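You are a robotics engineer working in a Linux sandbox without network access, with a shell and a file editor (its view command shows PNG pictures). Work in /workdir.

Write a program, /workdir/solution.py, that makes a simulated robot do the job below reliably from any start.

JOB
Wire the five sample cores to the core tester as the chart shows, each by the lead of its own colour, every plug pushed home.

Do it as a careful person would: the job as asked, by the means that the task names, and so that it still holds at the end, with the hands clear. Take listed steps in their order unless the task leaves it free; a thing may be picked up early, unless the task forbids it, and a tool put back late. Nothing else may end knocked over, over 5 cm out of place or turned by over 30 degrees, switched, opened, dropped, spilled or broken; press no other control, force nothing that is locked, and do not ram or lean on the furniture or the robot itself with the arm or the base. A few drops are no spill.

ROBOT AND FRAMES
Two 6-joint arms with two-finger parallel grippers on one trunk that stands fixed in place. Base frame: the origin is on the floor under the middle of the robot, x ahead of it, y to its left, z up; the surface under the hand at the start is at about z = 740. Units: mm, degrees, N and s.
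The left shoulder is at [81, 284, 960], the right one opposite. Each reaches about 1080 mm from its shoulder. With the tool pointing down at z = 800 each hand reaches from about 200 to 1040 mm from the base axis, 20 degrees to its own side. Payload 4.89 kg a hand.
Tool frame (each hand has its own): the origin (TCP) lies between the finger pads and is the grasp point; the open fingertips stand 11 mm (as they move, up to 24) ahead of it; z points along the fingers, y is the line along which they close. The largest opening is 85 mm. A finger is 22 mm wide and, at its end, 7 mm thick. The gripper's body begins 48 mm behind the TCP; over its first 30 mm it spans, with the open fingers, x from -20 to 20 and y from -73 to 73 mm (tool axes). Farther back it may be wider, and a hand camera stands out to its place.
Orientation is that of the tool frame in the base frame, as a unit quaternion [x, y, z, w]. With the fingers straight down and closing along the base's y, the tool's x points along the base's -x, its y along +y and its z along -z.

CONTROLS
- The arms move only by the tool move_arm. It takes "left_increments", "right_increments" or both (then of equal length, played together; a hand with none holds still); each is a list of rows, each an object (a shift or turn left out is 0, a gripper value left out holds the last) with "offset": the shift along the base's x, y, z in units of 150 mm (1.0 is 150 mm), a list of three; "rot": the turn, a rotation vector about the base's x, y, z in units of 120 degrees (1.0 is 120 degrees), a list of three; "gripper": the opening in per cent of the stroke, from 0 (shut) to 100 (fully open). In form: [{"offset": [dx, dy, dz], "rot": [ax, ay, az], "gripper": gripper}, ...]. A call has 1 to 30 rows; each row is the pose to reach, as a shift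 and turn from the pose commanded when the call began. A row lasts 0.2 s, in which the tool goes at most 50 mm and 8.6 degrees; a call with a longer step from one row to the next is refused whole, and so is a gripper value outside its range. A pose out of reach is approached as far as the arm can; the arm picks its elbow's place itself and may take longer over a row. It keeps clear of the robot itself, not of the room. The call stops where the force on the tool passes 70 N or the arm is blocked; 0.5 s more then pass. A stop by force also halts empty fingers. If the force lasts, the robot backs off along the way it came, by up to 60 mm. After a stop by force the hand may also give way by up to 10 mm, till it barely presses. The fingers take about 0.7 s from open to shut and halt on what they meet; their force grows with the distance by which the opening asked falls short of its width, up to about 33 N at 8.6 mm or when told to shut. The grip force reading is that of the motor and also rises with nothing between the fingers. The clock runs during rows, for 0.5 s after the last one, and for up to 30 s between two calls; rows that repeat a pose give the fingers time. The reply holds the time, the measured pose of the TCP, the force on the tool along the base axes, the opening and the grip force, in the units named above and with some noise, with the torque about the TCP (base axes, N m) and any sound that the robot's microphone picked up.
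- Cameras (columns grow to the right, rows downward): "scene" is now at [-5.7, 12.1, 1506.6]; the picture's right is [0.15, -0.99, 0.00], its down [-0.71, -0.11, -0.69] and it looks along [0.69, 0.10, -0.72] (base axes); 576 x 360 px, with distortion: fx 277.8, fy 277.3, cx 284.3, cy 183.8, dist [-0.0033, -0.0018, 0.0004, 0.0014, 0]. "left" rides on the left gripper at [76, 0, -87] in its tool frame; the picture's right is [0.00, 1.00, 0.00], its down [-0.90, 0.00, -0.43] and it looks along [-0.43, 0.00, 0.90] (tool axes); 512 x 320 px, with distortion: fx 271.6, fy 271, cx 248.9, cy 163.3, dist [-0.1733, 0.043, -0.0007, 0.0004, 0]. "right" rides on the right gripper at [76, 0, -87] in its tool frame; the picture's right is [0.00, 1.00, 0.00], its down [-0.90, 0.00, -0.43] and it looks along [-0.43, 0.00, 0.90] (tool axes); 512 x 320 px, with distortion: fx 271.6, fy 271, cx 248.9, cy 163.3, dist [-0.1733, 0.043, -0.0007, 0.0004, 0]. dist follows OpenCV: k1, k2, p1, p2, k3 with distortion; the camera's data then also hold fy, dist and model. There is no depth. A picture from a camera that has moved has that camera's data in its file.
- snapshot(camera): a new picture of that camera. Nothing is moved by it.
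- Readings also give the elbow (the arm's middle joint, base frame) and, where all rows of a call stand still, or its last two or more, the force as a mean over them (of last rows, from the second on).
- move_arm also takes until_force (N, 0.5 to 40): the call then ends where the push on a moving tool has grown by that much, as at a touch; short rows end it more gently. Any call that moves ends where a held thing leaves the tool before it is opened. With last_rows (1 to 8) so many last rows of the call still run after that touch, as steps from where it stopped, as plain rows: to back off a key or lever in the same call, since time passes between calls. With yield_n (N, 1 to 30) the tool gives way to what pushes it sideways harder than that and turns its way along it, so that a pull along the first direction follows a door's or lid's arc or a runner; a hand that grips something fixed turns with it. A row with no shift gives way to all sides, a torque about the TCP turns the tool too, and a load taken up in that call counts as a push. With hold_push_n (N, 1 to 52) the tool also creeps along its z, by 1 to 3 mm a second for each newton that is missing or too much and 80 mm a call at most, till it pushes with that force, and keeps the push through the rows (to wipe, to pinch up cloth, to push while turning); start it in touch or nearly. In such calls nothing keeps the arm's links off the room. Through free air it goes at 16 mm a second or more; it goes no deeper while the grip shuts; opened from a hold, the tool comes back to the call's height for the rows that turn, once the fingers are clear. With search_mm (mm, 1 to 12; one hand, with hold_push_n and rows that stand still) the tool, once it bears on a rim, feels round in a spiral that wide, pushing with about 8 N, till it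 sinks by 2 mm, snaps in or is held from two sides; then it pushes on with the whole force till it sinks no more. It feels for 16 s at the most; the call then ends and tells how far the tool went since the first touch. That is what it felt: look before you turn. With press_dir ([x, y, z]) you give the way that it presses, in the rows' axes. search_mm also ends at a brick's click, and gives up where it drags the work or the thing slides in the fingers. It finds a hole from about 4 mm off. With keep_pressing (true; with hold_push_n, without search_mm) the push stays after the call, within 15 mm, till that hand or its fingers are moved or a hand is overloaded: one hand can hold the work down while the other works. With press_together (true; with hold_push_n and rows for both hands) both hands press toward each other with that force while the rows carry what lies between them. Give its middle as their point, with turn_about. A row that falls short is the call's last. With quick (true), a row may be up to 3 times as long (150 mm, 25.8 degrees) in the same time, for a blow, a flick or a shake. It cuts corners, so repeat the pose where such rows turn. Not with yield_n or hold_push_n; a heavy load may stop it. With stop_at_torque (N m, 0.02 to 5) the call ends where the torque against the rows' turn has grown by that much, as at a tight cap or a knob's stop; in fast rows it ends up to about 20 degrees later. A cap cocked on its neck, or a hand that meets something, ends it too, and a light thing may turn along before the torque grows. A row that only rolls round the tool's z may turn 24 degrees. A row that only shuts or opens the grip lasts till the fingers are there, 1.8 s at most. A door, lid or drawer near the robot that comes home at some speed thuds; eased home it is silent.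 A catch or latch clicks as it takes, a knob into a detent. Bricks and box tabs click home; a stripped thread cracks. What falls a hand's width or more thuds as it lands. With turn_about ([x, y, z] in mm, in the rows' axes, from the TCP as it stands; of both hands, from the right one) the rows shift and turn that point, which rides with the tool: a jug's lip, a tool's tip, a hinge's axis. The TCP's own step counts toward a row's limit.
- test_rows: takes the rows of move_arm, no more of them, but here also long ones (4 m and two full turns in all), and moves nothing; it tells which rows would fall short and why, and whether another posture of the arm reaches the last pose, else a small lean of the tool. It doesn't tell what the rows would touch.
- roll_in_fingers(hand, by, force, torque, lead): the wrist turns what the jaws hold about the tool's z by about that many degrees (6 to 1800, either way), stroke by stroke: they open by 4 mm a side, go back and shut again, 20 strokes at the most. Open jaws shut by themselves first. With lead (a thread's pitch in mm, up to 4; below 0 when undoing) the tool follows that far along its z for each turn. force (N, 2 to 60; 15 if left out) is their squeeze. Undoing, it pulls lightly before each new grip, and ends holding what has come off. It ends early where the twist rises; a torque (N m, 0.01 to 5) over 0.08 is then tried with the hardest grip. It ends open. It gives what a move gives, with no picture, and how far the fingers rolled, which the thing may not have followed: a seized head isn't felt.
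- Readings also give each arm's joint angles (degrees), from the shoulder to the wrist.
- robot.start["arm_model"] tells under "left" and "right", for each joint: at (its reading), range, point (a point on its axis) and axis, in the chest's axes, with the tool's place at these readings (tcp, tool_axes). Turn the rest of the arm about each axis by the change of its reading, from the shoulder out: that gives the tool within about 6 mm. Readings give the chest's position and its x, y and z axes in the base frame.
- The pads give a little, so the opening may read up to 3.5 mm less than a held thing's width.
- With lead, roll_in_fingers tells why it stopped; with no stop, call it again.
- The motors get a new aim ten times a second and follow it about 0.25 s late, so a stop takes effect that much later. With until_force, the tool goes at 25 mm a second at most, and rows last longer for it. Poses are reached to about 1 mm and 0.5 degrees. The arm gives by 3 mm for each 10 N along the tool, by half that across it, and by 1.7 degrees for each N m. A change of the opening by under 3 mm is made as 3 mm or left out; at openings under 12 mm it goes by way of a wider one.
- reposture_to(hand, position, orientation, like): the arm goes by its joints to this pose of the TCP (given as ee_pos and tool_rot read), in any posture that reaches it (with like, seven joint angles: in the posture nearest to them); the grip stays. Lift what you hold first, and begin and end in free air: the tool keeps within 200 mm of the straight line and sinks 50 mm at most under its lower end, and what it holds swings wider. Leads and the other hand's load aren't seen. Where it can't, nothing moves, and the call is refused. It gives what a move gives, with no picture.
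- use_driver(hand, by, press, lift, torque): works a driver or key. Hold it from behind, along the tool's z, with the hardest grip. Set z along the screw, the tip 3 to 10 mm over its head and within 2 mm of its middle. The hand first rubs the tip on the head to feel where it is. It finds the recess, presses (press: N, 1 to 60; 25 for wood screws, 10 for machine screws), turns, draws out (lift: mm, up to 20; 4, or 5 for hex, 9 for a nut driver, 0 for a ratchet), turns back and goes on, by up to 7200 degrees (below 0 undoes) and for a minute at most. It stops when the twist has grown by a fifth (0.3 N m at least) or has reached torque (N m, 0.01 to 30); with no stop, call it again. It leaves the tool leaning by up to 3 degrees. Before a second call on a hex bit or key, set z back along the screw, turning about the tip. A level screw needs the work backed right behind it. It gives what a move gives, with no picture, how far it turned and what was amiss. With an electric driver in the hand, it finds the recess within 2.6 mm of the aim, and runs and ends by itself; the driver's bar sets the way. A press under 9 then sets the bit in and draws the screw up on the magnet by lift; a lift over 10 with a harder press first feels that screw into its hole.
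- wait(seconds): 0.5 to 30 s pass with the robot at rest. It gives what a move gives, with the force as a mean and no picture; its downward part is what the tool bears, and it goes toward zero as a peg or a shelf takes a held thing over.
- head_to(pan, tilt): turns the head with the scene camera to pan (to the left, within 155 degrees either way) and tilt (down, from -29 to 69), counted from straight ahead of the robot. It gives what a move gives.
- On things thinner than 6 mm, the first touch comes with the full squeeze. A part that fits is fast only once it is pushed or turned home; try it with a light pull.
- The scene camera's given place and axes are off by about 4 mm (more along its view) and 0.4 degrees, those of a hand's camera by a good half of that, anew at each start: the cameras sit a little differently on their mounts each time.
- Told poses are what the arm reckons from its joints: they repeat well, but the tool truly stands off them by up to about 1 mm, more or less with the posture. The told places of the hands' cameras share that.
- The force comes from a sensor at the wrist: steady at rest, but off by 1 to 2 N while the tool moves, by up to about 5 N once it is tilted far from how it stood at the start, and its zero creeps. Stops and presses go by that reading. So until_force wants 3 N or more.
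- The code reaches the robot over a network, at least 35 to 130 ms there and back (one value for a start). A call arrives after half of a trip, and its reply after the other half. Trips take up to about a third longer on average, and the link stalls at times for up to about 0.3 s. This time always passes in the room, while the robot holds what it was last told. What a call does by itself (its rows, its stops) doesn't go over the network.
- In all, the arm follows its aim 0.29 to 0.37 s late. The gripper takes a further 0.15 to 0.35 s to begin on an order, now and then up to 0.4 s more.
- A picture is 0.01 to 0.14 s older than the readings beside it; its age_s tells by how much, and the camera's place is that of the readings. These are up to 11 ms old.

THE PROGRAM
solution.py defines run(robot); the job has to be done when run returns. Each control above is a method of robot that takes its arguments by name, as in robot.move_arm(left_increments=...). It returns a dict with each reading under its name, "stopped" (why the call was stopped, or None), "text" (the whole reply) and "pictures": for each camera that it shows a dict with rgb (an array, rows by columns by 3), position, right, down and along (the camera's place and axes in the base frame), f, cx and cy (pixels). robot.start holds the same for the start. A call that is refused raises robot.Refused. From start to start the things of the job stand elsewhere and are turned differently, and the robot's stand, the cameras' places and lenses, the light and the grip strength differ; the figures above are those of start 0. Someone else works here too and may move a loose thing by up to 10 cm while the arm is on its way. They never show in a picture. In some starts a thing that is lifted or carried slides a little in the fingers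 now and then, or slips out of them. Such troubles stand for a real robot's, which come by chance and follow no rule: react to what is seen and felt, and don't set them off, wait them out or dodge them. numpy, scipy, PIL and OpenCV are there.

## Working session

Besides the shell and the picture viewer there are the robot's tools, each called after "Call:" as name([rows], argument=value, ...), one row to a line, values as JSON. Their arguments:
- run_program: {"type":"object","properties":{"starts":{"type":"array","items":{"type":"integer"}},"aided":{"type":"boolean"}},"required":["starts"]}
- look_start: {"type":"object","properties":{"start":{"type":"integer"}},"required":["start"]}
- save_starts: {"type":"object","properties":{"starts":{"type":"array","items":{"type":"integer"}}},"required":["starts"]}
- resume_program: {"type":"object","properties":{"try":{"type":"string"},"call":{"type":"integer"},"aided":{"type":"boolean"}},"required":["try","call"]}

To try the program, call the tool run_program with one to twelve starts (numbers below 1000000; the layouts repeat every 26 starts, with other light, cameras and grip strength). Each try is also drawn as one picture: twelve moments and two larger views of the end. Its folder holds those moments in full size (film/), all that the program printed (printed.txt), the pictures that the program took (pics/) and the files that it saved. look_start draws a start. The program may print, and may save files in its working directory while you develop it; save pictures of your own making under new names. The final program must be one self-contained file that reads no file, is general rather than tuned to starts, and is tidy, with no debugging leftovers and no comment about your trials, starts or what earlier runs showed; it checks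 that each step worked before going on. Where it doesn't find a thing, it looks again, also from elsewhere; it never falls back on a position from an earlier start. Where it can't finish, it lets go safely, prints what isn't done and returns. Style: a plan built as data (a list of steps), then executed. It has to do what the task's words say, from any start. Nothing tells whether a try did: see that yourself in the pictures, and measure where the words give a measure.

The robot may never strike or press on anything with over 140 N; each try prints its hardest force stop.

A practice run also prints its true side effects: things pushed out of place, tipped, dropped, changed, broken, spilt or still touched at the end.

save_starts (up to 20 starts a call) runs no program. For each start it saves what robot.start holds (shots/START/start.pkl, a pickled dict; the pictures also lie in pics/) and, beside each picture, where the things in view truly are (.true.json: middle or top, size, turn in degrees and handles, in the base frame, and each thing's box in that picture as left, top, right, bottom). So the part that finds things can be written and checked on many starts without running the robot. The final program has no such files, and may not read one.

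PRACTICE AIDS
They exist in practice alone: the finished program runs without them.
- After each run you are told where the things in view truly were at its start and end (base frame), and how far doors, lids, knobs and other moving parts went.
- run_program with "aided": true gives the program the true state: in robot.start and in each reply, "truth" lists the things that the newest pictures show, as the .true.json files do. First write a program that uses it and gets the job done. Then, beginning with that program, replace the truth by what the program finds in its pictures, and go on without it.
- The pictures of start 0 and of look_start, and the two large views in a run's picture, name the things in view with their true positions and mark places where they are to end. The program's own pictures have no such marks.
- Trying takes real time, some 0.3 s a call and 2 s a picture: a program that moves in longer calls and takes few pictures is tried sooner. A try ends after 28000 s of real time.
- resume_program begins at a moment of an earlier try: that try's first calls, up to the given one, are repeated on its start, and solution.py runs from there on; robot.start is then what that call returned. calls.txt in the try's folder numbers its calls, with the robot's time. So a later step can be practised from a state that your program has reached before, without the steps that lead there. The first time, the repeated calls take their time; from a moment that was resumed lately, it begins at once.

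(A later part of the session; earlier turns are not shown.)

View /workdir/tmp/v.png

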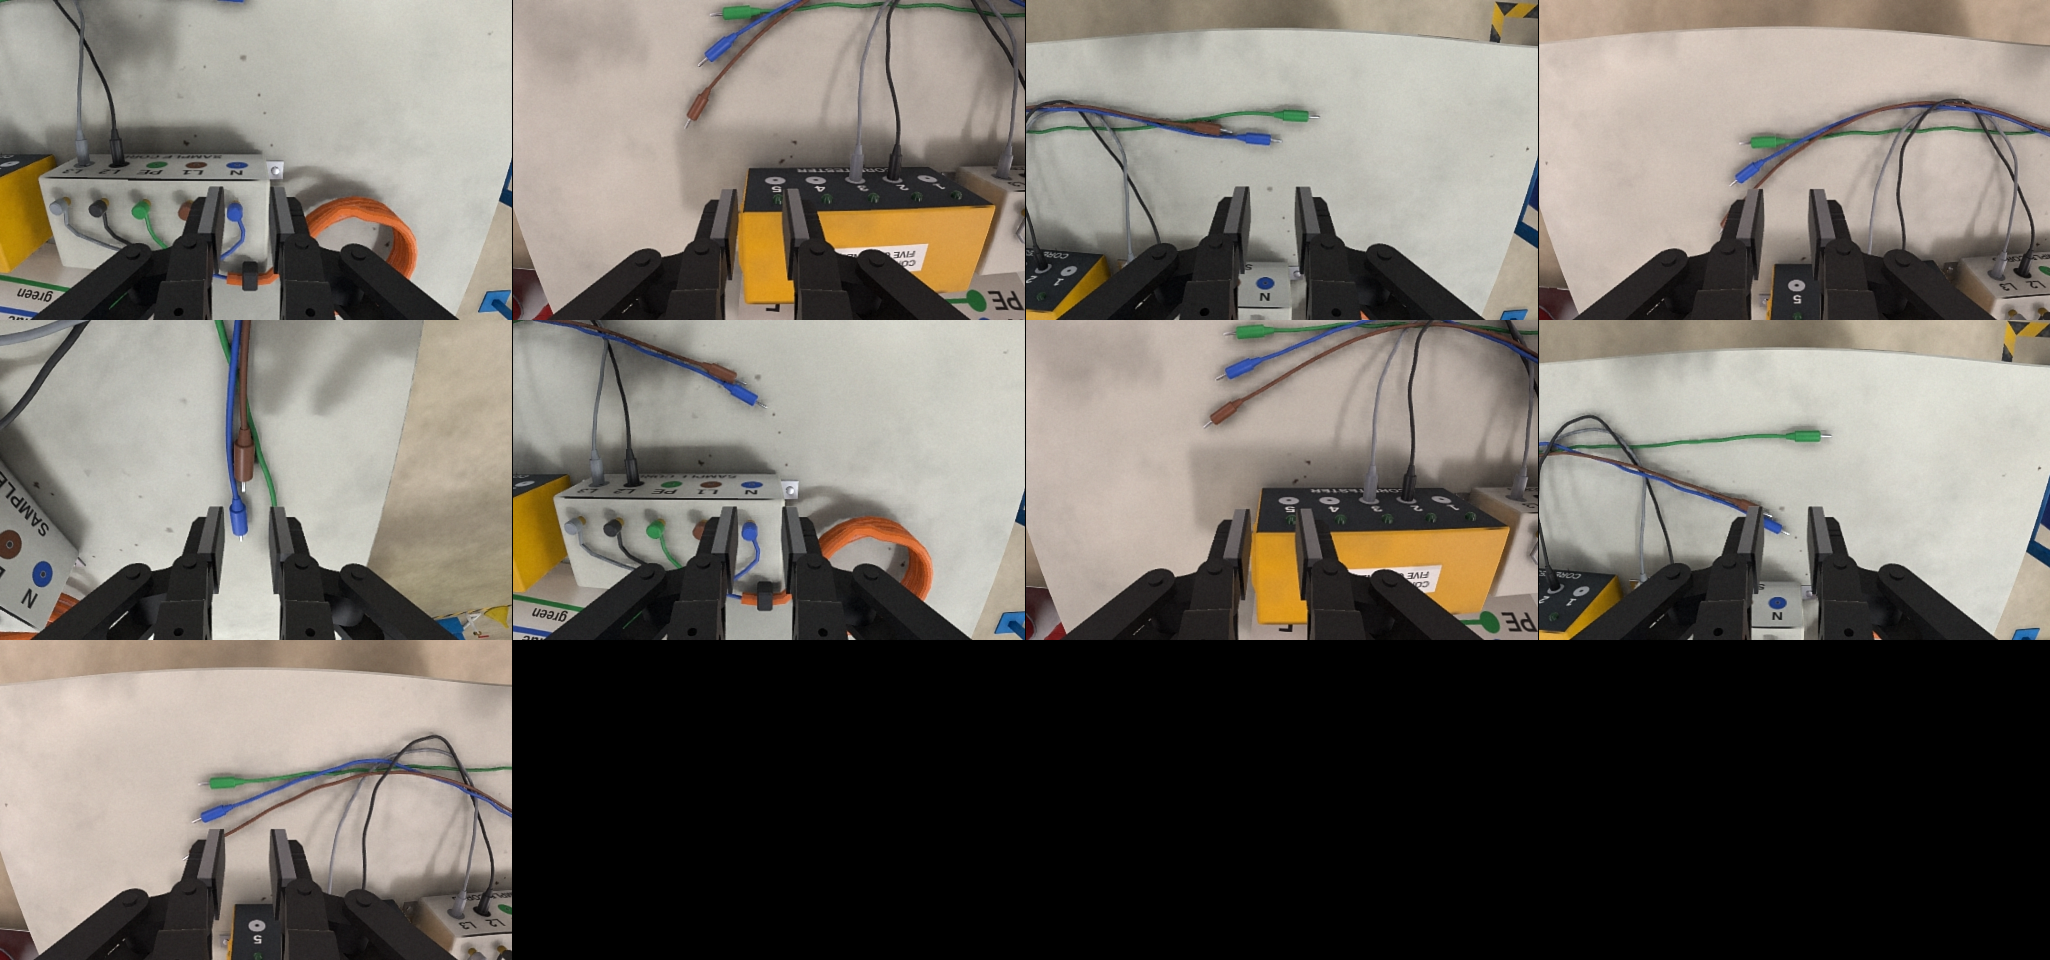

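```bash
cd /workdir && cat dev/parts/3_motion.py && cat dev/parts/5_job.py
```

```text
# ---------------------------------------------------------------- the robot

class Setback(Exception):
    """A step did not work out."""


@dataclass(frozen=True)
class Pose:
    """A pose of the TCP. Pitch tips the fingers forward along the yaw; roll turns about that heading."""
    position: np.ndarray
    yaw: float = 0.0
    pitch: float = 0.0
    roll: float = 0.0

    @property
    def axes(self):
        turn = Rotation.from_euler("ZXY", [self.yaw, self.roll, -self.pitch], degrees=True)
        return turn.as_matrix() * [-1, 1, -1]

    @property
    def angles(self):
        return np.array([self.yaw, self.pitch, self.roll])

    def local(self, points):
        return (points - self.position) @ self.axes

    def placed(self, points):
        return self.position + points @ self.axes.T

    def moved(self, shift):
        return replace(self, position=self.position + shift)

    def at_height(self, z):
        return self.moved((z - self.position[2]) * UP)

    def toward(self, other, share):
        return Pose(self.position + share * (other.position - self.position),
                    *(self.angles + share * (other.angles - self.angles)))


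def pose_at(x, y, z, yaw=0.0, pitch=0.0):
    return Pose(np.array([x, y, z], float), yaw, pitch)


def wrist_yaw(hand, yaw):
    """A heading as an angle within the turn that this hand uses."""
    return wrap(yaw - 45 * SIDE[hand]) + 45 * SIDE[hand]


def overreach(hand, pose):
    """By how much the upper arm and forearm would have to stretch beyond their ease to hold a pose."""
    tool = pose.axes[:, 2]
    wrist = pose.position - 242 * tool - [60, 420 * SIDE[hand], 960]
    bearing = yaw_of(wrist) + SIDE[hand] * np.degrees(np.arcsin(min(133 / np.hypot(*wrist[:2]), 1)))
    joint = wrist - 100 * unit(np.cross(tool, heading(bearing + 90)))
    return np.hypot(joint @ heading(bearing), joint[2]) - 810


def within_reach(hand, pose):
    """The pose, drawn toward the shoulder if need be, with its yaw in the wrist's range."""
    toward = unit((np.array([60, 290 * SIDE[hand], 0]) - pose.position) * [1, 1, 0])
    return replace(pose.moved(max(overreach(hand, pose), 0) * 1.1 * toward), yaw=wrist_yaw(hand, pose.yaw))


class Rig:
    """The two hands and their cameras."""

    def __init__(self, robot):
        self.robot, self.readings = robot, robot.start
        self.camera_error = {hand: np.zeros(6) for hand in HANDS}
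        self.white = {hand: np.ones(3, np.float32) for hand in HANDS}
        self.height_error = {hand: 0.0 for hand in HANDS}
        self.mount = {hand: self.pose(hand).local(robot.start["pictures"][hand]["position"]) for hand in HANDS}

    def pose(self, hand):
        axes = Rotation.from_quat(self.readings[hand + "_tool_rot"]).as_matrix() * [-1, 1, -1]
        yaw, roll, pitch = Rotation.from_matrix(axes).as_euler("ZXY", degrees=True)
        position = self.readings[hand + "_ee_pos"] - self.height_error[hand] * UP
        return Pose(position, wrist_yaw(hand, yaw), -pitch, roll)

    def width(self, hand):
        return self.readings[hand + "_width"]

    def force(self, hand):
        return np.array(self.readings[hand + "_ft_force"], float)

    def move(self, paths, opening=None, stride=40.0, rest=0, **options):
        """Take hands through their lists of poses together; returns why the robot stopped, or None."""
        ways = {hand: [self.pose(hand), *(within_reach(hand, pose) for pose in path)] for hand, path in paths.items()}
        rows = {hand: [] for hand in ways}
        for legs in zip(*(zip(way, way[1:]) for way in ways.values())):
            count = max(max(np.linalg.norm(b.position - a.position) / stride, np.abs(b.angles - a.angles).sum() / 8)
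                        for a, b in legs)
            shares = np.linspace(0, 1, int(count) + 2)[1:]
            for hand, (a, b) in zip(ways, legs):
                rows[hand] += [a.toward(b, share) for share in shares]
        rows = {hand: poses + poses[-1:] * rest for hand, poses in rows.items()}
        origins = {hand: way[0] for hand, way in ways.items()}
        for first in range(0, max(map(len, rows.values()), default=0), 30):
            parts = {hand: poses[first:first + 30] for hand, poses in rows.items()}
            increments = {hand + "_increments": [self.row(origins[hand], pose, opening) for pose in part]
                          for hand, part in parts.items()}
            try:
                self.readings = self.robot.move_arm(**increments, **options)
            except self.robot.Refused as refusal:
                raise Setback(f"a move was refused: {refusal}") from None
            if self.readings["stopped"]:
                return self.readings["stopped"]
            origins = {hand: part[-1] for hand, part in parts.items()}
        return None

    @staticmethod
    def row(origin, pose, opening):
        turn = Rotation.from_matrix(pose.axes @ origin.axes.T).as_rotvec(degrees=True)
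        row = {"offset": ((pose.position - origin.position) / 150).tolist(), "rot": (turn / 120).tolist()}
        return row if opening is None else {**row, "gripper": opening / 0.85}

    def travel(self, paths, **options):
        """A move through free air, which has to arrive."""
        stopped = self.move(paths, **options)
        if stopped:
            raise Setback(stopped)
        for hand, path in paths.items():
            if np.linalg.norm(self.pose(hand).position - within_reach(hand, path[-1]).position) > 12:
                raise Setback(f"the {hand} hand fell short")

    def set_opening(self, hands, opening):
        self.move({hand: [self.pose(hand)] for hand in hands}, opening=opening, rest=4)

    def rest(self, seconds):
        self.readings = self.robot.wait(seconds=seconds)

    def heard_snap(self):
        return any(line.startswith("heard") and "snap" in line for line in self.readings["text"].splitlines())

    def look(self, hand):
        view = View.of(self.robot.snapshot(camera=hand)["pictures"][hand])
        view = replace(view, rgb=view.rgb / self.white[hand], position=self.pose(hand).placed(self.mount[hand]))
        return view.shifted(self.camera_error[hand])

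    def look_in_tool_frame(self, hand):
        view, pose = self.look(hand), self.pose(hand)
        return replace(view, position=pose.local(view.position), axes=pose.axes.T @ view.axes)


# ---------------------------------------------------------------- the steps

# Where a pin feels for its socket: up, left.
PROBES = [(0, 0), (0, 0), (2.8, 0), (-2.8, 0), (0, 2.5), (0, -2.5), (5.6, 0), (-5.6, 0)]
# The way of the held plug while a hanging lead is laid out, counted from the free plug: along, up, dip.
LAYING = [(60, 507, -25), (141, 471, -25), (225, 430, -23), (295, 377, -21), (354, 314, -17), (403, 241, -13),
          (444, 159, -9), (476, 67, -3)]


class Job:
    """What is known about the bench, and the steps that can be taken. The left hand serves the sample."""

    def __init__(self, robot):
        self.rig = Rig(robot)
        self.boxes = self.cores = self.bench = self.survey = None
        self.held, self.taken = {}, {}
        self.moves = Counter()
        self.survey_is_fresh = False
        self.doubts, self.extra_pushes = None, Counter()
        self.unsure, self.strained, self.not_home = set(), set(), set()

    # ---- looking

    def spot_boxes(self):
        found = {}
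        for x, y in ((740, 40), (740, 200), (740, -120), (640, 40), (820, 40)):
            self.rig.travel({hand: [pose_at(x, y + 150 * SIDE[hand], 890, pitch=25)] for hand in HANDS}, opening=OPEN)
            for hand in set(HANDS) - set(found):
                box, score = spot_box(self.rig.look(hand), POLARITY[hand])
                if score > 3.3:
                    found[hand] = box
            if len(found) == 2:
                return found
        raise Setback("the sample and the tester were not both found")

    def measure_boxes(self):
        """Find the sockets, and with them how the hands' cameras sit."""
        rig = self.rig
        pads, views = {hand: [] for hand in HANDS}, {hand: [] for hand in HANDS}
        rig.travel({hand: [pose_at(660, 40 + 250 * SIDE[hand], 900, pitch=-28)] for hand in HANDS}, opening=OPEN)
        for opening in (OPEN, 26):
            rig.set_opening(HANDS, opening)
            for hand in HANDS:
                pads[hand].append((rig.look_in_tool_frame(hand), rig.width(hand)))
        rough = self.spot_boxes()
        for back, left, z, pitch in ((135, 0, 890, 25), (45, 35, 860, 20), (45, -35, 860, 20), (60, 0, 835, 35)):
            rig.travel({hand: [Pose(box.middle - back * box.inward + left * box.leftward, box.yaw, pitch).at_height(z)]
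                        for hand, box in rough.items()})
            for hand in HANDS:
                views[hand].append(rig.look(hand))
        rig.travel({hand: [rig.pose(hand).at_height(CRUISE)] for hand in HANDS})
        fits = {hand: calibrate(pads[hand], views[hand], rough[hand], POLARITY[hand]) for hand in HANDS}
        if min(agreement for _, _, agreement in fits.values()) < 0.7:
            raise Setback("the sockets could not be measured")
        self.boxes = {}
        for hand, (error, box, _) in fits.items():
            rig.camera_error[hand], rig.height_error[hand] = error, box.middle[2] - TABLE - SOCKET_HEIGHT
            self.boxes[hand] = Box(box.middle - rig.height_error[hand] * UP, box.yaw)
            view = views[hand][0].shifted(error)
            ground = np.median(view.rgb[bench_mask(view, [box])], axis=0)
            rig.white[hand] = ground / ground.mean()
        self.cores = core_sockets(views["left"][0].shifted(fits["left"][0]), fits["left"][1])

    def read_chart(self):
        """Look at the chart over the boxes until the readings agree."""
        rig, front, votes = self.rig, front_of(self.boxes), Counter()
        for ahead, left, z, pitch in ((35, 0, 1090, 37), (20, -110, 1110, 34), (20, 110, 1110, 34), (0, 0, 1130, 28)):
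            x, y, _ = front + [ahead, left, 0]
            poses = {hand: pose_at(x, y + 115 * SIDE[hand], z, pitch=pitch) for hand in HANDS}
            rig.travel({hand: [rig.pose(hand).at_height(z), pose] for hand, pose in poses.items()}, opening=OPEN)
            votes.update(filter(None, (chart_channels(rig.look(hand), front) for hand in HANDS)))
            for channels, count in votes.most_common(1):
                if count >= 2 + 2 * (votes.total() - count):
                    self.bench = Bench(self.boxes, self.cores, channels)
                    print("The chart shows", ", ".join(f"{c} to {n + 1}" for c, n in zip(COLOURS, channels)) + ".")
                    return
        raise Setback("the chart could not be read")

    def sight(self, hand):
        return Sight(self.rig.look(hand), self.bench.boxes.values())

    def survey_bench(self):
        """Find the loose leads. Where a plug is missing, look again from elsewhere, and into its sockets."""
        rig, bench, sights = self.rig, self.bench, []
        for spots in (((-22, 230), (-177, 230)), ((-177, 430), (-22, 430), (-22, 110), (-177, 110))):
            for ahead, aside in spots:
                poses = {hand: Pose(bench.front + [ahead, aside * SIDE[hand], 0], pitch=-8) for hand in HANDS}
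                rig.travel({hand: [rig.pose(hand).at_height(950), pose.at_height(950)] for hand, pose in poses.items()},
                           opening=GRIP_OPENING)
                sights += [self.sight(hand) for hand in HANDS]
            self.survey = Survey(sights, bench.front, {colour: 2 - len(bench.seated[colour]) for colour in COLOURS})
            missing = [colour for colour in COLOURS if len(self.survey.plugs[colour]) + len(bench.seated[colour]) < 2]
            if not missing:
                break
        else:
            for (colour, hand), out in self.look_at_sockets().items():
                if colour in missing and out is not None:
                    bench.seated[colour].add(hand)
        self.survey_is_fresh = True

    def look_at_sockets(self):
        """For each colour and hand, how far the plug stands out of its socket, or None where none is seen."""
        rig, bench = self.rig, self.bench
        rig.travel({hand: [Pose(box.middle - 20 * box.inward, box.yaw).at_height(CRUISE + 15)]
                    for hand, box in bench.boxes.items()}, opening=OPEN)
        views = {hand: rig.look(hand) for hand in HANDS}
        return {(colour, hand): standing_out(views[hand], bench.home(colour, hand))
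                for colour in COLOURS for hand in HANDS}

    def inspect(self):
        """Note the plugs that need another push, with how far they stand out.

        These do not look home, or did not snap in under a firm push, or, at the end, may have been pulled since.
        """
        suspects = self.unsure if self.bench.loose else self.unsure | self.strained
        seen = {(colour, hand): out for (colour, hand), out in self.look_at_sockets().items()
                if hand in self.bench.seated[colour]}
        self.not_home = {end for end, out in seen.items() if out is None or out > 3.2}
        self.doubts = {end: out or 0.0 for end, out in seen.items()
                       if self.extra_pushes[end] < 2 and (out is None or out > 2.2 or end in suspects)}
        self.unsure.clear()

    # ---- taking plugs

    def aside(self, hand):
        """Where an idle hand is out of the other one's way."""
        return Pose(self.bench.front + [-250, 540 * SIDE[hand], 0]).at_height(CRUISE + 80)

    def hover(self, poses):
        """Bring hands down to poses over the bench."""
        poses = {hand: poses.get(hand) or self.aside(hand) for hand in HANDS}
        self.survey_is_fresh = False
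        self.rig.travel({hand: [pose.at_height(max(CRUISE + 20, pose.position[2])), pose]
                         for hand, pose in poses.items()}, opening=GRIP_OPENING)

    def viewpoint(self, plug):
        """A pose just over a plug, and a little ahead so that the fingers do not hide it."""
        pose = drawn_back(self.bench.grasp(plug, self.bench.roll_for(plug)), HOVER)
        return next((ahead for ahead in (pose.moved(step * plug.axis) for step in (22, 14))
                     if self.bench.clearance(ahead) > 0), pose)

    def locate(self, hand, plug):
        for seen in self.sight(hand).plugs(plug.colour, plug.middle):
            if distance(seen, plug) < 20 and seen.axis @ plug.axis > 0.9 and self.bench.roll_for(seen) is not None:
                return seen
        raise self.failure(plug, "is not where it was seen")

    def failure(self, plug, reason):
        """Note the place where a plug could not be taken well."""
        self.bench.failed.append(plug)
        return Setback(f"the {plug.colour} plug {reason}")

    def close_on(self, hand, plug, roll=0, raised=0.0, tolerance=2.0):
        """Reach down over a plug and shut the fingers; returns how far above the bench's limit they stayed."""
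        rig, pose = self.rig, self.bench.grasp(plug, roll, raised)
< truncated lines 304-394 >
...lour, hand) for colour in COLOURS for hand in self.bench.seated[colour])

    def lift(self, height):
        """Raise the plugs, giving the cable a little slack."""
        poses = {hand: self.rig.pose(hand) for hand in self.held}
        self.convey({hand: [drawn_back(pose, height).moved(-4 * heading(pose.yaw))] for hand, pose in poses.items()},
                    stride=15)

    def back_off(self):
        """Draw the plugs back along their axes, out of their sockets if they are in."""
        poses = {hand: self.rig.pose(hand) for hand in self.held}
        self.rig.move({hand: [pose.moved(-30 * heading(pose.yaw))] for hand, pose in poses.items()}, stride=3)

    def above(self, hand, place, height=25):
        return self.held[hand].pose(place.middle + height * UP, yaw_of(place.axis), self.bench.roll_for(place) or 0)

    def drag_to(self, hand, place):
        """Take one plug to a place over the bench; its lead follows."""
        self.moves[place.colour] += 1
        if not self.tug({hand: [self.above(hand, place)]}, 8):
            raise Setback(f"the {place.colour} lead is held back")

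    def lay_afresh(self, hand, place):
        """Lift a lead by one plug until it hangs free, and lay it out toward a place.

        The free pin first scrapes the bench, which stops the swinging.
        """
        self.moves[place.colour] += 1
        foot, yaw = place.at(10 - LEAD_LENGTH), yaw_of(place.axis)
        scraping, *arc = [self.held[hand].pose(foot + along * place.axis + up * UP, yaw, dip=dip)
                          for along, up, dip in LAYING]
        start, top = self.rig.pose(hand), scraping.moved(28 * UP)
        halfway = replace(start, position=(start.position + top.position) / 2, roll=0.0)
        if not self.tug({hand: [halfway, top]}, 10):
            raise Setback(f"the {place.colour} lead is held back")
        self.convey({hand: [scraping]}, stride=2)
        self.rig.rest(3)
        self.convey({hand: arc}, stride=15)
        self.tug({hand: [self.above(hand, place)]}, 8)

    def put_down(self):
        for hand in self.held:
            pose = self.rig.pose(hand)
            self.rig.move({hand: [pose.moved((LYING + 0.5 - self.middle_of(hand)[2]) * UP)]}, until_force=4)
        self.let_go()

    def let_go(self):
        """Open the fingers and take the hands up and away."""
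        rig = self.rig
        low = [hand for hand in HANDS if hand in self.held or rig.pose(hand).position[2] < CRUISE - 20]
        self.held = {}
        self.withdraw(low)
        self.rise_free()

    def withdraw(self, hands):
        self.rig.set_opening(hands, GRIP_OPENING)
        backs = {hand: drawn_back(self.rig.pose(hand), HOVER) for hand in hands}
        self.rig.move({hand: [pose, pose.at_height(max(CRUISE, pose.position[2]))] for hand, pose in backs.items()},
                      stride=25)

    def rise_free(self):
        """Rise gently out of the wired leads' reach. One that has caught on a finger slides off when given slack."""
        rig = self.rig
        for _ in range(8):
            if not rig.move({hand: [rig.pose(hand).at_height(OVER_LOOPS)] for hand in HANDS}, until_force=6):
                return
            self.note_strain()
            caught = max(HANDS, key=lambda hand: np.linalg.norm(rig.force(hand)))
            rig.move({caught: [rig.pose(caught).moved(40 * heading(yaw_of(rig.force(caught))))]}, until_force=25)
        raise Setback("a hand is held back")

    def draw_clear(self):
        """Stretch a lead along the boxes, draw it out from under the wired ones and raise it over them.

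        It is bent into its loop only well inside the bench, in case another lead rides on it.
        """
        bench, loop = self.bench, self.bench.loops[self.held["left"].colour]
        middles = np.array([self.middle_of(hand) for hand in HANDS])
        apex = min([bench.loops[colour].apex for colour in bench.wired], default=np.inf)
        x, y = min(middles[:, 0].mean(), bench.front[0] - 90), middles[:, 1].mean()
        low = [(x, y, LYING + 55)]
        if middles[:, 0].max() > apex - 20:
            x = max(min(x, apex - 60), bench.front[0] - 285)
            low.append((x, y, LYING + 55))
        high = [(x, y, LYING + 130), (bench.front[0] - 120, loop.centre[1], LYING + 170)]
        if self.tug({hand: self.stretched(hand, low) for hand in HANDS}):
            self.tug({hand: [*self.stretched(hand, high), self.before_socket(hand, 120, 130)] for hand in HANDS})

    def stretched(self, hand, centres):
        """The poses in which a hand holds its end of a lead that is stretched from left to right."""
        end = [0, SIDE[hand] * (LEAD_LENGTH / 2 - 9), 0]
        return [self.held[hand].pose(np.add(centre, end), 90 * SIDE[hand]) for centre in centres]

    def before_socket(self, hand, back, up=0.0, left=0.0, dip=0.0):
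        """The pose in which the middle of the plug in a hand is so far from its socket."""
        grip, box = self.held[hand], self.bench.boxes[hand]
        middle = self.bench.sockets[grip.colour][hand] - back * box.inward + up * UP + left * box.leftward
        return grip.pose(middle, box.yaw, dip=dip)

    def measure_grips(self):
        """See how the plugs sit in the fingers, against two stretches of bench."""
        views = {hand: [] for hand in self.held}
        for back, up in ((135, 50), (105, 40)):
            self.convey({hand: [self.before_socket(hand, back, up, dip=grip.pitch + 12)]
                         for hand, grip in self.held.items()}, until_force=12)
            for hand in self.held:
                views[hand].append(self.rig.look_in_tool_frame(hand))
        for hand, grip in self.held.items():
            middle, pitch = fit_held_plug(views[hand], grip.middle, grip.pitch)
            usable = max(pitch, self.bench.least_pitch(grip.colour, hand, 2))
            self.held[hand] = Grip(grip.colour, middle + PIN_TIP * (level_axis(pitch) - level_axis(usable)), usable)
            if usable - pitch > 9 or self.bench.clearance(self.before_socket(hand, HOME)) < -3:
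                raise Setback(f"the {grip.colour} plug sits badly in the {hand} hand")

    def line_up(self):
        self.convey({hand: [self.before_socket(hand, PIN_TIP + 11, 30), self.before_socket(hand, PIN_TIP + 11)]
                     for hand in self.held}, stride=12)

    # ---- plugging in

    def feel_for_socket(self, hand):
        """Enter the pin into its socket; where it meets the panel instead, try a little beside that."""
        rig, inward = self.rig, self.bench.boxes[hand].inward
        for attempt, (up, left) in enumerate(PROBES):
            if attempt:
                start = self.before_socket(hand, PIN_TIP + 6, up, left)
                back = rig.pose(hand).moved((start.position - rig.pose(hand).position) @ inward * inward)
                self.convey({hand: [back, start]})
            stopped = rig.move({hand: [self.before_socket(hand, PIN_TIP - 8.5, up, left)]}, stride=1.4, until_force=12)
            self.check_held()
            if not stopped or self.depth(hand) > (3.3 if attempt else 5.5):
                return
            if not attempt:
                self.learn_from_touch(hand)
        raise Setback(f"the {hand} hand did not find the socket")

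    def learn_from_touch(self, hand):
        """The pin is on the panel: that tells the plug's place along the line of sight, which the camera does not."""
        grip = self.held[hand]
        sight = unit(grip.middle - self.rig.mount[hand])
        excess = self.depth(hand) / (sight @ level_axis(grip.pitch))
        self.held[hand] = replace(grip, middle=grip.middle - excess * sight)

    def depth(self, hand):
        """How far the pin is in its socket."""
        way = self.middle_of(hand) - self.bench.sockets[self.held[hand].colour][hand]
        return way @ self.bench.boxes[hand].inward + PIN_TIP

    def push_home(self, hand):
        """Push until the plug has snapped in and bears the push, then ease off."""
        rig, inward = self.rig, self.bench.boxes[hand].inward
        end, snapped = (self.held[hand].colour, hand), False
        for force in (26, 36):
            rig.move({hand: [rig.pose(hand)]}, hold_push_n=force, press_dir=inward.tolist(), rest=8)
            snapped = snapped or rig.heard_snap()
            home = snapped and rig.force(hand) @ inward < -18
            if home:
                break
        rig.move({hand: [rig.pose(hand)]}, hold_push_n=3, press_dir=inward.tolist(), rest=5)
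        self.check_held()
        if not snapped and self.depth(hand) < PIN_TIP - HOME - 7:
            raise Setback(f"the plug in the {hand} hand did not go in")
        if not home and not self.extra_pushes[end]:
            self.unsure.add(end)

    def count_extra_push(self, colour, hand):
        self.doubts = None
        self.extra_pushes[colour, hand] += 1
        self.strained.discard((colour, hand))
        self.not_home.discard((colour, hand))

    def leave_seated(self):
        for hand, grip in self.held.items():
            self.bench.seated[grip.colour].add(hand)
        self.bench.failed.clear()
        self.doubts = None
        self.let_go()
        if self.unsure:
            raise Setback("a plug may not be home yet")

    # ---- ending and starting over

    def holding(self):
        """The hands that still have something between their fingers."""
        return [hand for hand in self.held if self.rig.width(hand) > 2.5]

    def take_empty_hands_away(self):
        empty = [hand for hand in self.held if hand not in self.holding()]
        self.held = {hand: self.held[hand] for hand in self.holding()}
        self.withdraw(empty)
        self.rig.move({hand: [self.aside(hand)] for hand in empty})

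    def carry_back(self):
        """Take the plugs back to the bench, and note that it did not go well from there."""
        places = {hand: self.resting_place(hand) for hand in self.held}
        self.bench.failed += places.values()
        poses = {hand: self.rig.pose(hand) for hand in self.held}
        self.rig.move({hand: [poses[hand].at_height(max(poses[hand].position[2], 850)), self.above(hand, place, 85),
                              self.above(hand, place)] for hand, place in places.items()}, until_force=15)

    def resting_place(self, hand):
        """Where a plug was picked up; for one that came out of a socket, the bench beside the boxes."""
        plug = self.taken[hand]
        beside = self.bench.front * [1, 1, 0] + [-190, 250 * SIDE[hand], LYING]
        return plug if plug.middle[2] < LYING + 5 else Plug(plug.colour, beside, heading(90 * SIDE[hand]))

    def park(self):
        y = self.bench.front[1] if self.bench else 0
        self.rig.move({hand: [self.rig.pose(hand).at_height(OVER_LOOPS),
                              pose_at(690, y + 170 * SIDE[hand], OVER_LOOPS + 20, pitch=12)] for hand in HANDS},
                      opening=OPEN)


# ---------------------------------------------------------------- the plan

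MAX_PLANS, PATIENCE, MAX_MOVES = 70, 4, 8
Step = namedtuple("Step", "action arguments", defaults=[()])


def wiring_steps(job, colour):
    return [Step(job.pick_up, (by_hand(job.survey.plugs[colour]),)),
            Step(job.lift, (40,)),
            Step(job.draw_clear),
            Step(job.measure_grips),
            Step(job.line_up),
            *[Step(action, (hand,)) for action in (job.feel_for_socket, job.push_home) for hand in HANDS],
            Step(job.leave_seated)]


def moving_steps(job, move):
    hand = job.bench.hand_for(move.handle)
    return [Step(job.pick_up, ({hand: move.handle},)),
            Step(job.lift, (25,)),
            Step(job.lay_afresh if move.afresh else job.drag_to, (hand, move.place)),
            Step(job.put_down)]


def unplugging_steps(job, planner, colour, hand):
    return [Step(job.take_seated, (colour, hand, 0.0)),
            Step(job.back_off),
            Step(job.lift, (60,)),
            Step(job.lay_afresh, (hand, planner.best_lane(job.bench.home(colour, hand), hand))),
            Step(job.put_down)]


def pressing_steps(job, colour, hand, out):
    return [Step(job.count_extra_push, (colour, hand)),
            Step(job.take_seated, (colour, hand, out)),
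            Step(job.push_home, (hand,)),
            Step(job.leave_seated)]


def make_plan(job):
    """The steps that can be planned from what is known now; none when there is nothing more to do."""
    bench = job.bench
    if bench is None:
        return [Step(job.read_chart)] if job.boxes else [Step(job.measure_boxes), Step(job.read_chart)]
    finished = not bench.loose
    if job.unsure or finished and job.doubts is None:
        return [Step(job.inspect)]
    if job.doubts or finished:
        return [step for end, out in job.doubts.items() for step in pressing_steps(job, *end, out)]
    if not job.survey_is_fresh:
        return [Step(job.survey_bench)]
    planner, plugs = Planner(bench, job.survey), job.survey.plugs
    for colour in planner.order:
        if bench.seated[colour] and job.moves[colour] < MAX_MOVES:
            return unplugging_steps(job, planner, colour, *bench.seated[colour])
    for colour in planner.order:
        limit = PATIENCE if planner.is_possible(plugs[colour]) else MAX_MOVES
        move = not planner.is_ready(plugs[colour]) and job.moves[colour] < limit and planner.best_move(colour)
        if move:
            return moving_steps(job, move)
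    return next((wiring_steps(job, colour) for colour in planner.order if planner.is_possible(plugs[colour])), [])


def recovery_steps(job):
    """The steps that empty the hands. A lead that has lost one hand may hang off the bench, so it is hoisted."""
    holding = job.holding()
    if not holding:
        return [Step(job.let_go)]
    carry = Step(job.carry_back)
    if len(holding) < len(job.held):
        hand = holding[0]
        carry = Step(job.lay_afresh, (hand, Planner(job.bench, job.survey).best_lane(job.taken[hand], hand)))
    return [Step(job.take_empty_hands_away), Step(job.back_off), carry, Step(job.put_down)]


def execute(plan):
    """Take the steps of a plan; returns whether all of them worked."""
    for step in plan:
        try:
            step.action(*step.arguments)
        except Setback as setback:
            print(f"{step.action.__name__}: {setback}")
            return False
    return True


def run(robot):
    job = Job(robot)
    for _ in range(MAX_PLANS):
        plan = make_plan(job)
        if not plan:
            break
        if not execute(plan) and not any(execute(recovery_steps(job)) for _ in range(2)):
            execute([Step(job.let_go)])
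    execute([Step(job.park)])
    undone = [f"the {colour} lead is not wired" for colour in (job.bench.loose if job.bench else COLOURS)]
    undone += [f"the {hand} plug of the {colour} lead does not look home" for colour, hand in sorted(job.not_home)]
    print(f"Not done: {'; '.join(undone)}." if undone else "All five cores are wired.")
```

```bash
cd /workdir && cat dev/parts/4_plan.py
```

```text
# ---------------------------------------------------------------- where a plug can be taken

HOVER, OVER_CABLE, HIGHEST_PINCH = 60.0, 3.7, 8.5
PAD_HALF_WIDTH, PAD_THICKNESS, PAD_REAR = 11.0, 7.5, -19.0
UPRIGHT_ROLL, FIRM_ROLL, MAX_ROLL, FLAT_PITCH, MAX_PITCH = 4, 8, 24, 2, 20


def gripper_outline():
    """Points on the corners of the gripper and its camera, in the tool frame."""
    half = GRIP_OPENING / 2
    sections = [(11, half + 7.5, 23.6), (11, half + 7.5, 10), (12, half + 13, 8), (14, half + 15, -14),
                (14, half + 30, -16), (14, half + 33, -24), (20, 56, -48), (20, 66, -70), (20, 66, -80),
                (38, 40, -104), (38, 40, -160)]
    edge = np.vstack([np.linspace(a, b, 4) for a, b in zip(sections, sections[1:])])
    return np.vstack([edge * signs for signs in grid([-1, 1], [-1, 1], [1])]
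                     + [grid([65, 100], [-15, 15], [-86, -118]), grid([-58], [-20, 20], [-85, -123])])


GRIPPER = gripper_outline()


@dataclass(frozen=True)
class Grip:
    """A plug in a hand: its middle in the tool frame, and the pitch of the tool at which it lies level."""
    colour: str
    middle: np.ndarray
    pitch: float

    def pose(self, middle, yaw, roll=0.0, dip=0.0):
        turned = Pose(np.zeros(3), yaw, self.pitch - dip, roll)
        return turned.moved(middle - turned.placed(self.middle))


def grasp_pose(plug, roll, pitch):
    """The pose in which the shut fingers hold a lying plug as low as the bench lets them."""
    lean = np.radians(abs(roll))
    cover = (PLUG_RADIUS - 0.7 - (PLUG_RADIUS + PAD_THICKNESS) * np.sin(lean)) / np.cos(lean)
    corner = np.array([PAD_HALF_WIDTH, 0, fingertip(2 * PLUG_RADIUS)])
    middle = corner + pose_at(0, 0, 0, pitch=pitch).local(np.array([-PAD_REAR, 0, cover]))
    return Grip(plug.colour, middle, pitch).pose(plug.middle, yaw_of(plug.axis), roll)


def drawn_back(pose, length):
    return pose.moved(-length * pose.axes[:, 2])


def outline_of(points, radius):
    """Rows of x, y and radius."""
    return np.c_[points[:, :2], np.full(len(points), radius)]


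def finger_room(plug, outline):
    """The gap between the fingers at a lying plug and an outline."""
    along, across = ((outline[:, :2] - plug.middle[:2]) @ np.array([plug.axis, plug.leftward])[:, :2].T).T
    gaps = np.maximum(np.abs(along - PAD_REAR - PAD_HALF_WIDTH) - PAD_HALF_WIDTH,
                      np.abs(across) - GRIP_OPENING / 2 - PAD_THICKNESS)
    return (gaps - outline[:, 2]).min(initial=100)


def crowding(room):
    return 0.8 * ramp(-room, -12, -1) + 0.3 * ramp(-room, -35, -12)


class Loop:
    """How a lead will lie once it is wired: half an ellipse from socket to socket."""

    def __init__(self, sockets):
        ends = [sockets[hand] + [BOOT_END - HOME, 0, 0] for hand in HANDS]
        self.centre, half_span = np.mean(ends, axis=0)[:2], abs(ends[0][1] - ends[1][1]) / 2
        depth = np.sqrt(max(2 * ((LEAD_LENGTH + 2 * BOOT_END) / np.pi) ** 2 - half_span ** 2, 900))
        self.radii, self.apex = np.array([depth, half_span]), self.centre[0] - depth
        arc = self.centre + heading(np.linspace(90, 270, 90))[:, :2] * self.radii
        plugs = np.vstack([np.linspace(end, sockets[hand], 6) for hand, end in zip(HANDS, ends)])
        self.outline = np.vstack([outline_of(arc, CABLE_RADIUS), outline_of(plugs, PLUG_RADIUS)])

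    def encloses(self, plug):
        return np.linalg.norm(np.minimum(plug.middle[:2] - self.centre, [0, np.inf]) / self.radii) < 1

    def hinders(self, plug, margin=10):
        return self.encloses(plug) or finger_room(plug, self.outline) < margin


class Bench:
    """The two boxes, what is wired so far, and the places where a grasp has failed."""

    def __init__(self, boxes, cores, channels):
        self.boxes, self.front = boxes, front_of(boxes)
        self.sockets = {colour: {"left": boxes["left"].socket(core), "right": boxes["right"].socket(channel)}
                        for colour, core, channel in zip(COLOURS, cores, channels)}
        self.loops = {colour: Loop(sockets) for colour, sockets in self.sockets.items()}
        self.seated = {colour: set() for colour in COLOURS}
        self.pitches = {colour: max(6, *(self.least_pitch(colour, hand, 14) for hand in HANDS)) for colour in COLOURS}
        self.failed = []

    def home(self, colour, hand):
        """A plug as it is to end."""
        inward = self.boxes[hand].inward
        return Plug(colour, self.sockets[colour][hand] - HOME * inward, inward)

    def least_pitch(self, colour, hand, spare):
        """The least pitch of the fingers on a plug with which the arm gets it home with some reach to spare."""
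        home = self.home(colour, hand)
        return next((pitch for pitch in range(FLAT_PITCH, MAX_PITCH)
                     if overreach(hand, grasp_pose(home, 0, pitch)) < -spare), MAX_PITCH)

    def grasp(self, plug, roll=0, raised=0.0):
        pitch = self.pitches[plug.colour] if abs(roll) <= FIRM_ROLL and not raised else FLAT_PITCH
        return grasp_pose(plug, roll, pitch).moved(raised * UP)

    @property
    def wired(self):
        return [colour for colour in COLOURS if len(self.seated[colour]) == 2]

    @property
    def loose(self):
        return [colour for colour in COLOURS if colour not in self.wired]

    def clearance(self, pose):
        """The gap between the gripper and the boxes with their plugs."""
        points, gaps = pose.placed(GRIPPER), []
        for hand, box in self.boxes.items():
            blocks = [(box.middle, [-3, -BOX_HALF_WIDTH, -np.inf],
                       [BOX_DEPTH, BOX_HALF_WIDTH, BOX_HEIGHT - SOCKET_HEIGHT])]
            blocks += [(self.sockets[colour][hand], [-45, -14, -np.inf], [0, 14, PLUG_RADIUS])
                       for colour in COLOURS if hand in self.seated[colour]]
            for origin, low, high in blocks:
                local = (points - origin) @ np.array([box.inward, box.leftward, UP]).T
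                gaps.append(np.maximum(low - local, local - high).max(1).min())
        return min(gaps)

    def roll_for(self, plug):
        """The least lean about a plug's axis with which the gripper passes the boxes, or None."""
        for roll in sorted(span(MAX_ROLL, 2), key=abs):
            pose = self.grasp(plug, roll)
            if min(self.clearance(pose), self.clearance(drawn_back(pose, HOVER))) > 1:
                return roll
        return None

    def firm_spot(self, plug, roll, partner, clutter):
        """A place near a plug, not farther from its partner, where it can be gripped firmly; or None."""
        places = [replace(plug, middle=plug.at(along) + left * plug.leftward)
                  for along, left in grid(np.arange(-16, 20, 4), span(64, 4))]
        slack = max(distance(plug, partner), LEAD_LENGTH - 12) + 2
        places = [place for place in places if distance(place, partner) < slack]
        places.sort(key=lambda place: distance(place, plug) + 100 * ramp(-finger_room(place, clutter), -8, -1))
        roll = np.clip(roll, -FIRM_ROLL, FIRM_ROLL)
        return next((place for place in places if self.clearance(self.grasp(place, roll)) > 1), None)

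    def failures_at(self, plug, within=15):
        return sum(distance(plug, other) < within for other in self.failed if other.colour == plug.colour)

    def reaches(self, hand, plug, spare=-2):
        return overreach(hand, self.grasp(plug)) < -spare

    def hand_for(self, plug):
        """The hand on the side that a plug points to, unless it lies too far from that one."""
        hand = "left" if plug.middle[1] - self.front[1] + 300 * plug.axis[1] > 0 else "right"
        return hand if self.reaches(hand, plug) else OTHER[hand]


# ---------------------------------------------------------------- which lead comes next

Move = namedtuple("Move", "cost handle place trailing afresh")
NOTHING = np.empty((0, 3))
LANDING = -150.0  # from the boxes' faces to where the free plug of a hanging lead comes down


class Planner:
    """Chooses the order of the leads, and how to move those whose plugs cannot be taken where they lie."""

    def __init__(self, bench, survey):
        self.bench, self.survey, self.loose = bench, survey, bench.loose
        self.bodies, self.outlines = {}, {}
        for colour in self.loose:
            spines = [plug.at(np.linspace(BOOT_END + 6, BODY_FRONT, 8)) for plug in survey.plugs[colour]]
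            self.bodies[colour] = outline_of(np.vstack([NOTHING, *spines]), PLUG_RADIUS)
            self.outlines[colour] = np.vstack([self.bodies[colour],
                                               outline_of(survey.cables.get(colour, NOTHING), CABLE_RADIUS)])
        costs = {pair: self.cost_before(*pair) for pair in permutations(self.loose, 2)}
        self.order = min(permutations(self.loose), key=lambda order: sum(map(costs.get, combinations(order, 2))))

    def clutter(self, colour):
        """The outline of all leads but one."""
        return np.vstack([NOTHING, *(self.outlines[other] for other in self.loose if other != colour),
                          *(self.bench.loops[other].outline for other in self.bench.wired)])

    def blocks(self, other, plug):
        """Whether a loose lead keeps the fingers from a plug. Upright fingers can stay above a mere cable."""
        upright = self.bench.roll_for(plug) in range(-UPRIGHT_ROLL, UPRIGHT_ROLL + 1)
        return finger_room(plug, (self.bodies if upright else self.outlines)[other]) < 1

    def cost_before(self, first, later):
        """What speaks against wiring one lead before another."""
        plugs, loops = self.survey.plugs, self.bench.loops
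        reach = max([plug.middle[0] for plug in plugs[later]], default=0)
        return (6 * self.survey.lies_on(later, first)
                + sum(2 * self.blocks(later, plug) + 0.5 * (finger_room(plug, self.outlines[later]) < 1)
                      + 2 * self.bench.failures_at(plug) for plug in plugs[first])
                + 2.5 * any(loops[first].hinders(plug) for plug in plugs[later])
                + 1.0 * ramp(reach - loops[first].apex, 0, 150) + 2 * ramp(reach - self.bench.front[0], -110, -60)
                + 1.5 * ramp(loops[first].apex - loops[later].apex, 0, 120))

    def surroundings(self, colour):
        """The loops that will be there when it is a lead's turn, and the leads that will still be loose."""
        turn = self.order.index(colour)
        return [self.bench.loops[other] for other in (*self.bench.wired, *self.order[:turn])], self.order[turn + 1:]

    def is_possible(self, plugs):
        """Whether the hands can get at both plugs of a lead at once."""
        bench = self.bench
        return len(plugs) == 2 and abs(plugs[0].middle[1] - plugs[1].middle[1]) > 330 and all(
            bench.reaches(hand, plug) and bench.failures_at(plug) < 3 and bench.roll_for(plug) is not None
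            and bench.firm_spot(plug, bench.roll_for(plug), by_hand(plugs)[OTHER[hand]], NOTHING)
            for hand, plug in by_hand(plugs).items())

    def is_ready(self, plugs):
        """Whether nothing will be in the way of a lead's plugs when it is its turn."""
        return self.is_possible(plugs) and not any(map(self.is_hindered, plugs))

    def is_hindered(self, plug):
        loops, loose = self.surroundings(plug.colour)
        return (self.bench.failures_at(plug) or any(loop.hinders(plug) for loop in loops)
                or any(self.blocks(other, plug) for other in loose))

    def handle_cost(self, plug):
        """How hard it is to take a plug now, if only to move its lead."""
        bench, roll = self.bench, self.bench.roll_for(plug)
        if roll is None or bench.failures_at(plug) >= 3 or not bench.reaches(bench.hand_for(plug), plug):
            return np.inf
        loops = [bench.loops[other] for other in bench.wired]
        return (1.5 * ramp(abs(roll), FIRM_ROLL, MAX_ROLL) + 1.0 * (finger_room(plug, self.clutter(plug.colour)) < 1)
                + 7 * any(self.blocks(other, plug) for other in self.loose if other != plug.colour)
                + 4 * any(loop.hinders(plug, 5) for loop in loops)
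                + 4 * any(finger_room(plug, loop.outline) < 0 for loop in loops) + 4 * bench.failures_at(plug))

    def place_cost(self, plug):
        """How bad a place is for a plug to lie in until its turn."""
        loops, loose = self.surroundings(plug.colour)
        ahead, aside, _ = plug.middle - self.bench.front
        gap = self.bench.clearance(self.bench.grasp(plug))
        return (ramp(-gap, -8, 5) + 6 * ramp(-gap, 18, 36)
                + sum((1 if other in loose else 0.5) * weight * crowding(finger_room(plug, outlines[other]))
                      for outlines, weight in ((self.bodies, 5), (self.outlines, 1.5 + 4 * ramp(-gap, -4, 2)))
                      for other in self.loose if other != plug.colour)
                + sum(6 * max(loop.encloses(plug), ramp(-finger_room(plug, loop.outline), -25, -10)) for loop in loops)
                + 6 * self.bench.failures_at(plug, 40) + 8 * ramp(-ahead, 265, 300) + 8 * ramp(abs(aside), 470, 560))

    def drags(self, handle, follower, hand):
        """The ways to drag a lead by one plug; the other one follows along the cable's track."""
        cable = self.survey.cables[handle.colour] + (PLUG_RADIUS - CABLE_RADIUS) * UP
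        cable = cable if follower is self.survey.plugs[handle.colour][0] else cable[::-1]
        track = np.vstack([follower.at(np.arange(0, BOOT_END, -2)), cable])
        taut = np.clip(distance(handle, follower), LEAD_LENGTH - 15, LEAD_LENGTH)
        for middle in (self.bench.front + grid(np.arange(-280, -30, 12), span(520, 13), [0])) * [1, 1, 0] + LYING * UP:
            lengths = np.linalg.norm(track - middle, axis=1)
            pulled, travel = int(np.argmax(lengths <= taut)), np.linalg.norm(middle - handle.middle)
            if travel < 15 or not LEAD_LENGTH - 25 < lengths[pulled] <= taut or pulled > min(100, len(track) - 14):
                continue
            place = Plug(handle.colour, middle, unit(middle - track[pulled]))
            trailing = Plug(handle.colour, track[pulled], unit(track[pulled] - track[pulled + 13]))
            if self.bench.reaches(hand, place, 10):
                yield Move(self.place_cost(place) + self.place_cost(trailing) + travel / 100
                           + 5 * ramp(-abs(place.axis[1]), -0.9, -0.7), handle, place, trailing, False)

    def lanes(self, handle, hand):
        """The ways to lift a lead off the bench by one plug and lay it out afresh, toward the other hand's side.

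        The free plug may roll, so it comes down far from the bench's edge.
        """
        for ahead, beyond in grid(np.arange(-260, LANDING, 12), np.arange(20, 310, 15)):
            axis = heading(-SIDE[hand] * (90 + np.degrees((LANDING - ahead) / LEAD_LENGTH)))
            place = Plug(handle.colour, np.array([self.bench.front[0] + ahead, -SIDE[hand] * beyond, LYING]), axis)
            trailing = Plug(handle.colour, place.at(10 - LEAD_LENGTH), -axis)
            if self.bench.reaches(hand, place, 10):
                yield Move(self.place_cost(place) + self.place_cost(trailing) + 6 + 2 * ramp(-ahead, 200, 260),
                           handle, place, trailing, True)

    def best_lane(self, handle, hand):
        return cheapest(self.lanes(handle, hand)).place

    def best_move(self, colour):
        """The best way to get a lead's plugs to better places, or None."""
        plugs, moves = self.survey.plugs[colour], []
        for handle in plugs:
            hand = self.bench.hand_for(handle)
            ways = list(self.lanes(handle, hand))
            ways += [way for other in plugs if other is not handle for way in self.drags(handle, other, hand)]
            ways.sort(key=lambda way: way.cost)
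            move = next((way for way in ways[:60] if self.is_ready([way.place, way.trailing])), None)
            move = move or ways[0]._replace(cost=ways[0].cost + 5)
            moves.append(move._replace(cost=move.cost + self.handle_cost(handle)))
        return cheapest(moves)


def by_hand(plugs):
    """The two plugs of a lead, each with the hand on its side."""
    return dict(zip(HANDS, sorted(plugs, key=lambda plug: -plug.middle[1])))


def cheapest(moves):
    return min((move for move in moves if np.isfinite(move.cost)), key=lambda move: move.cost, default=None)
```

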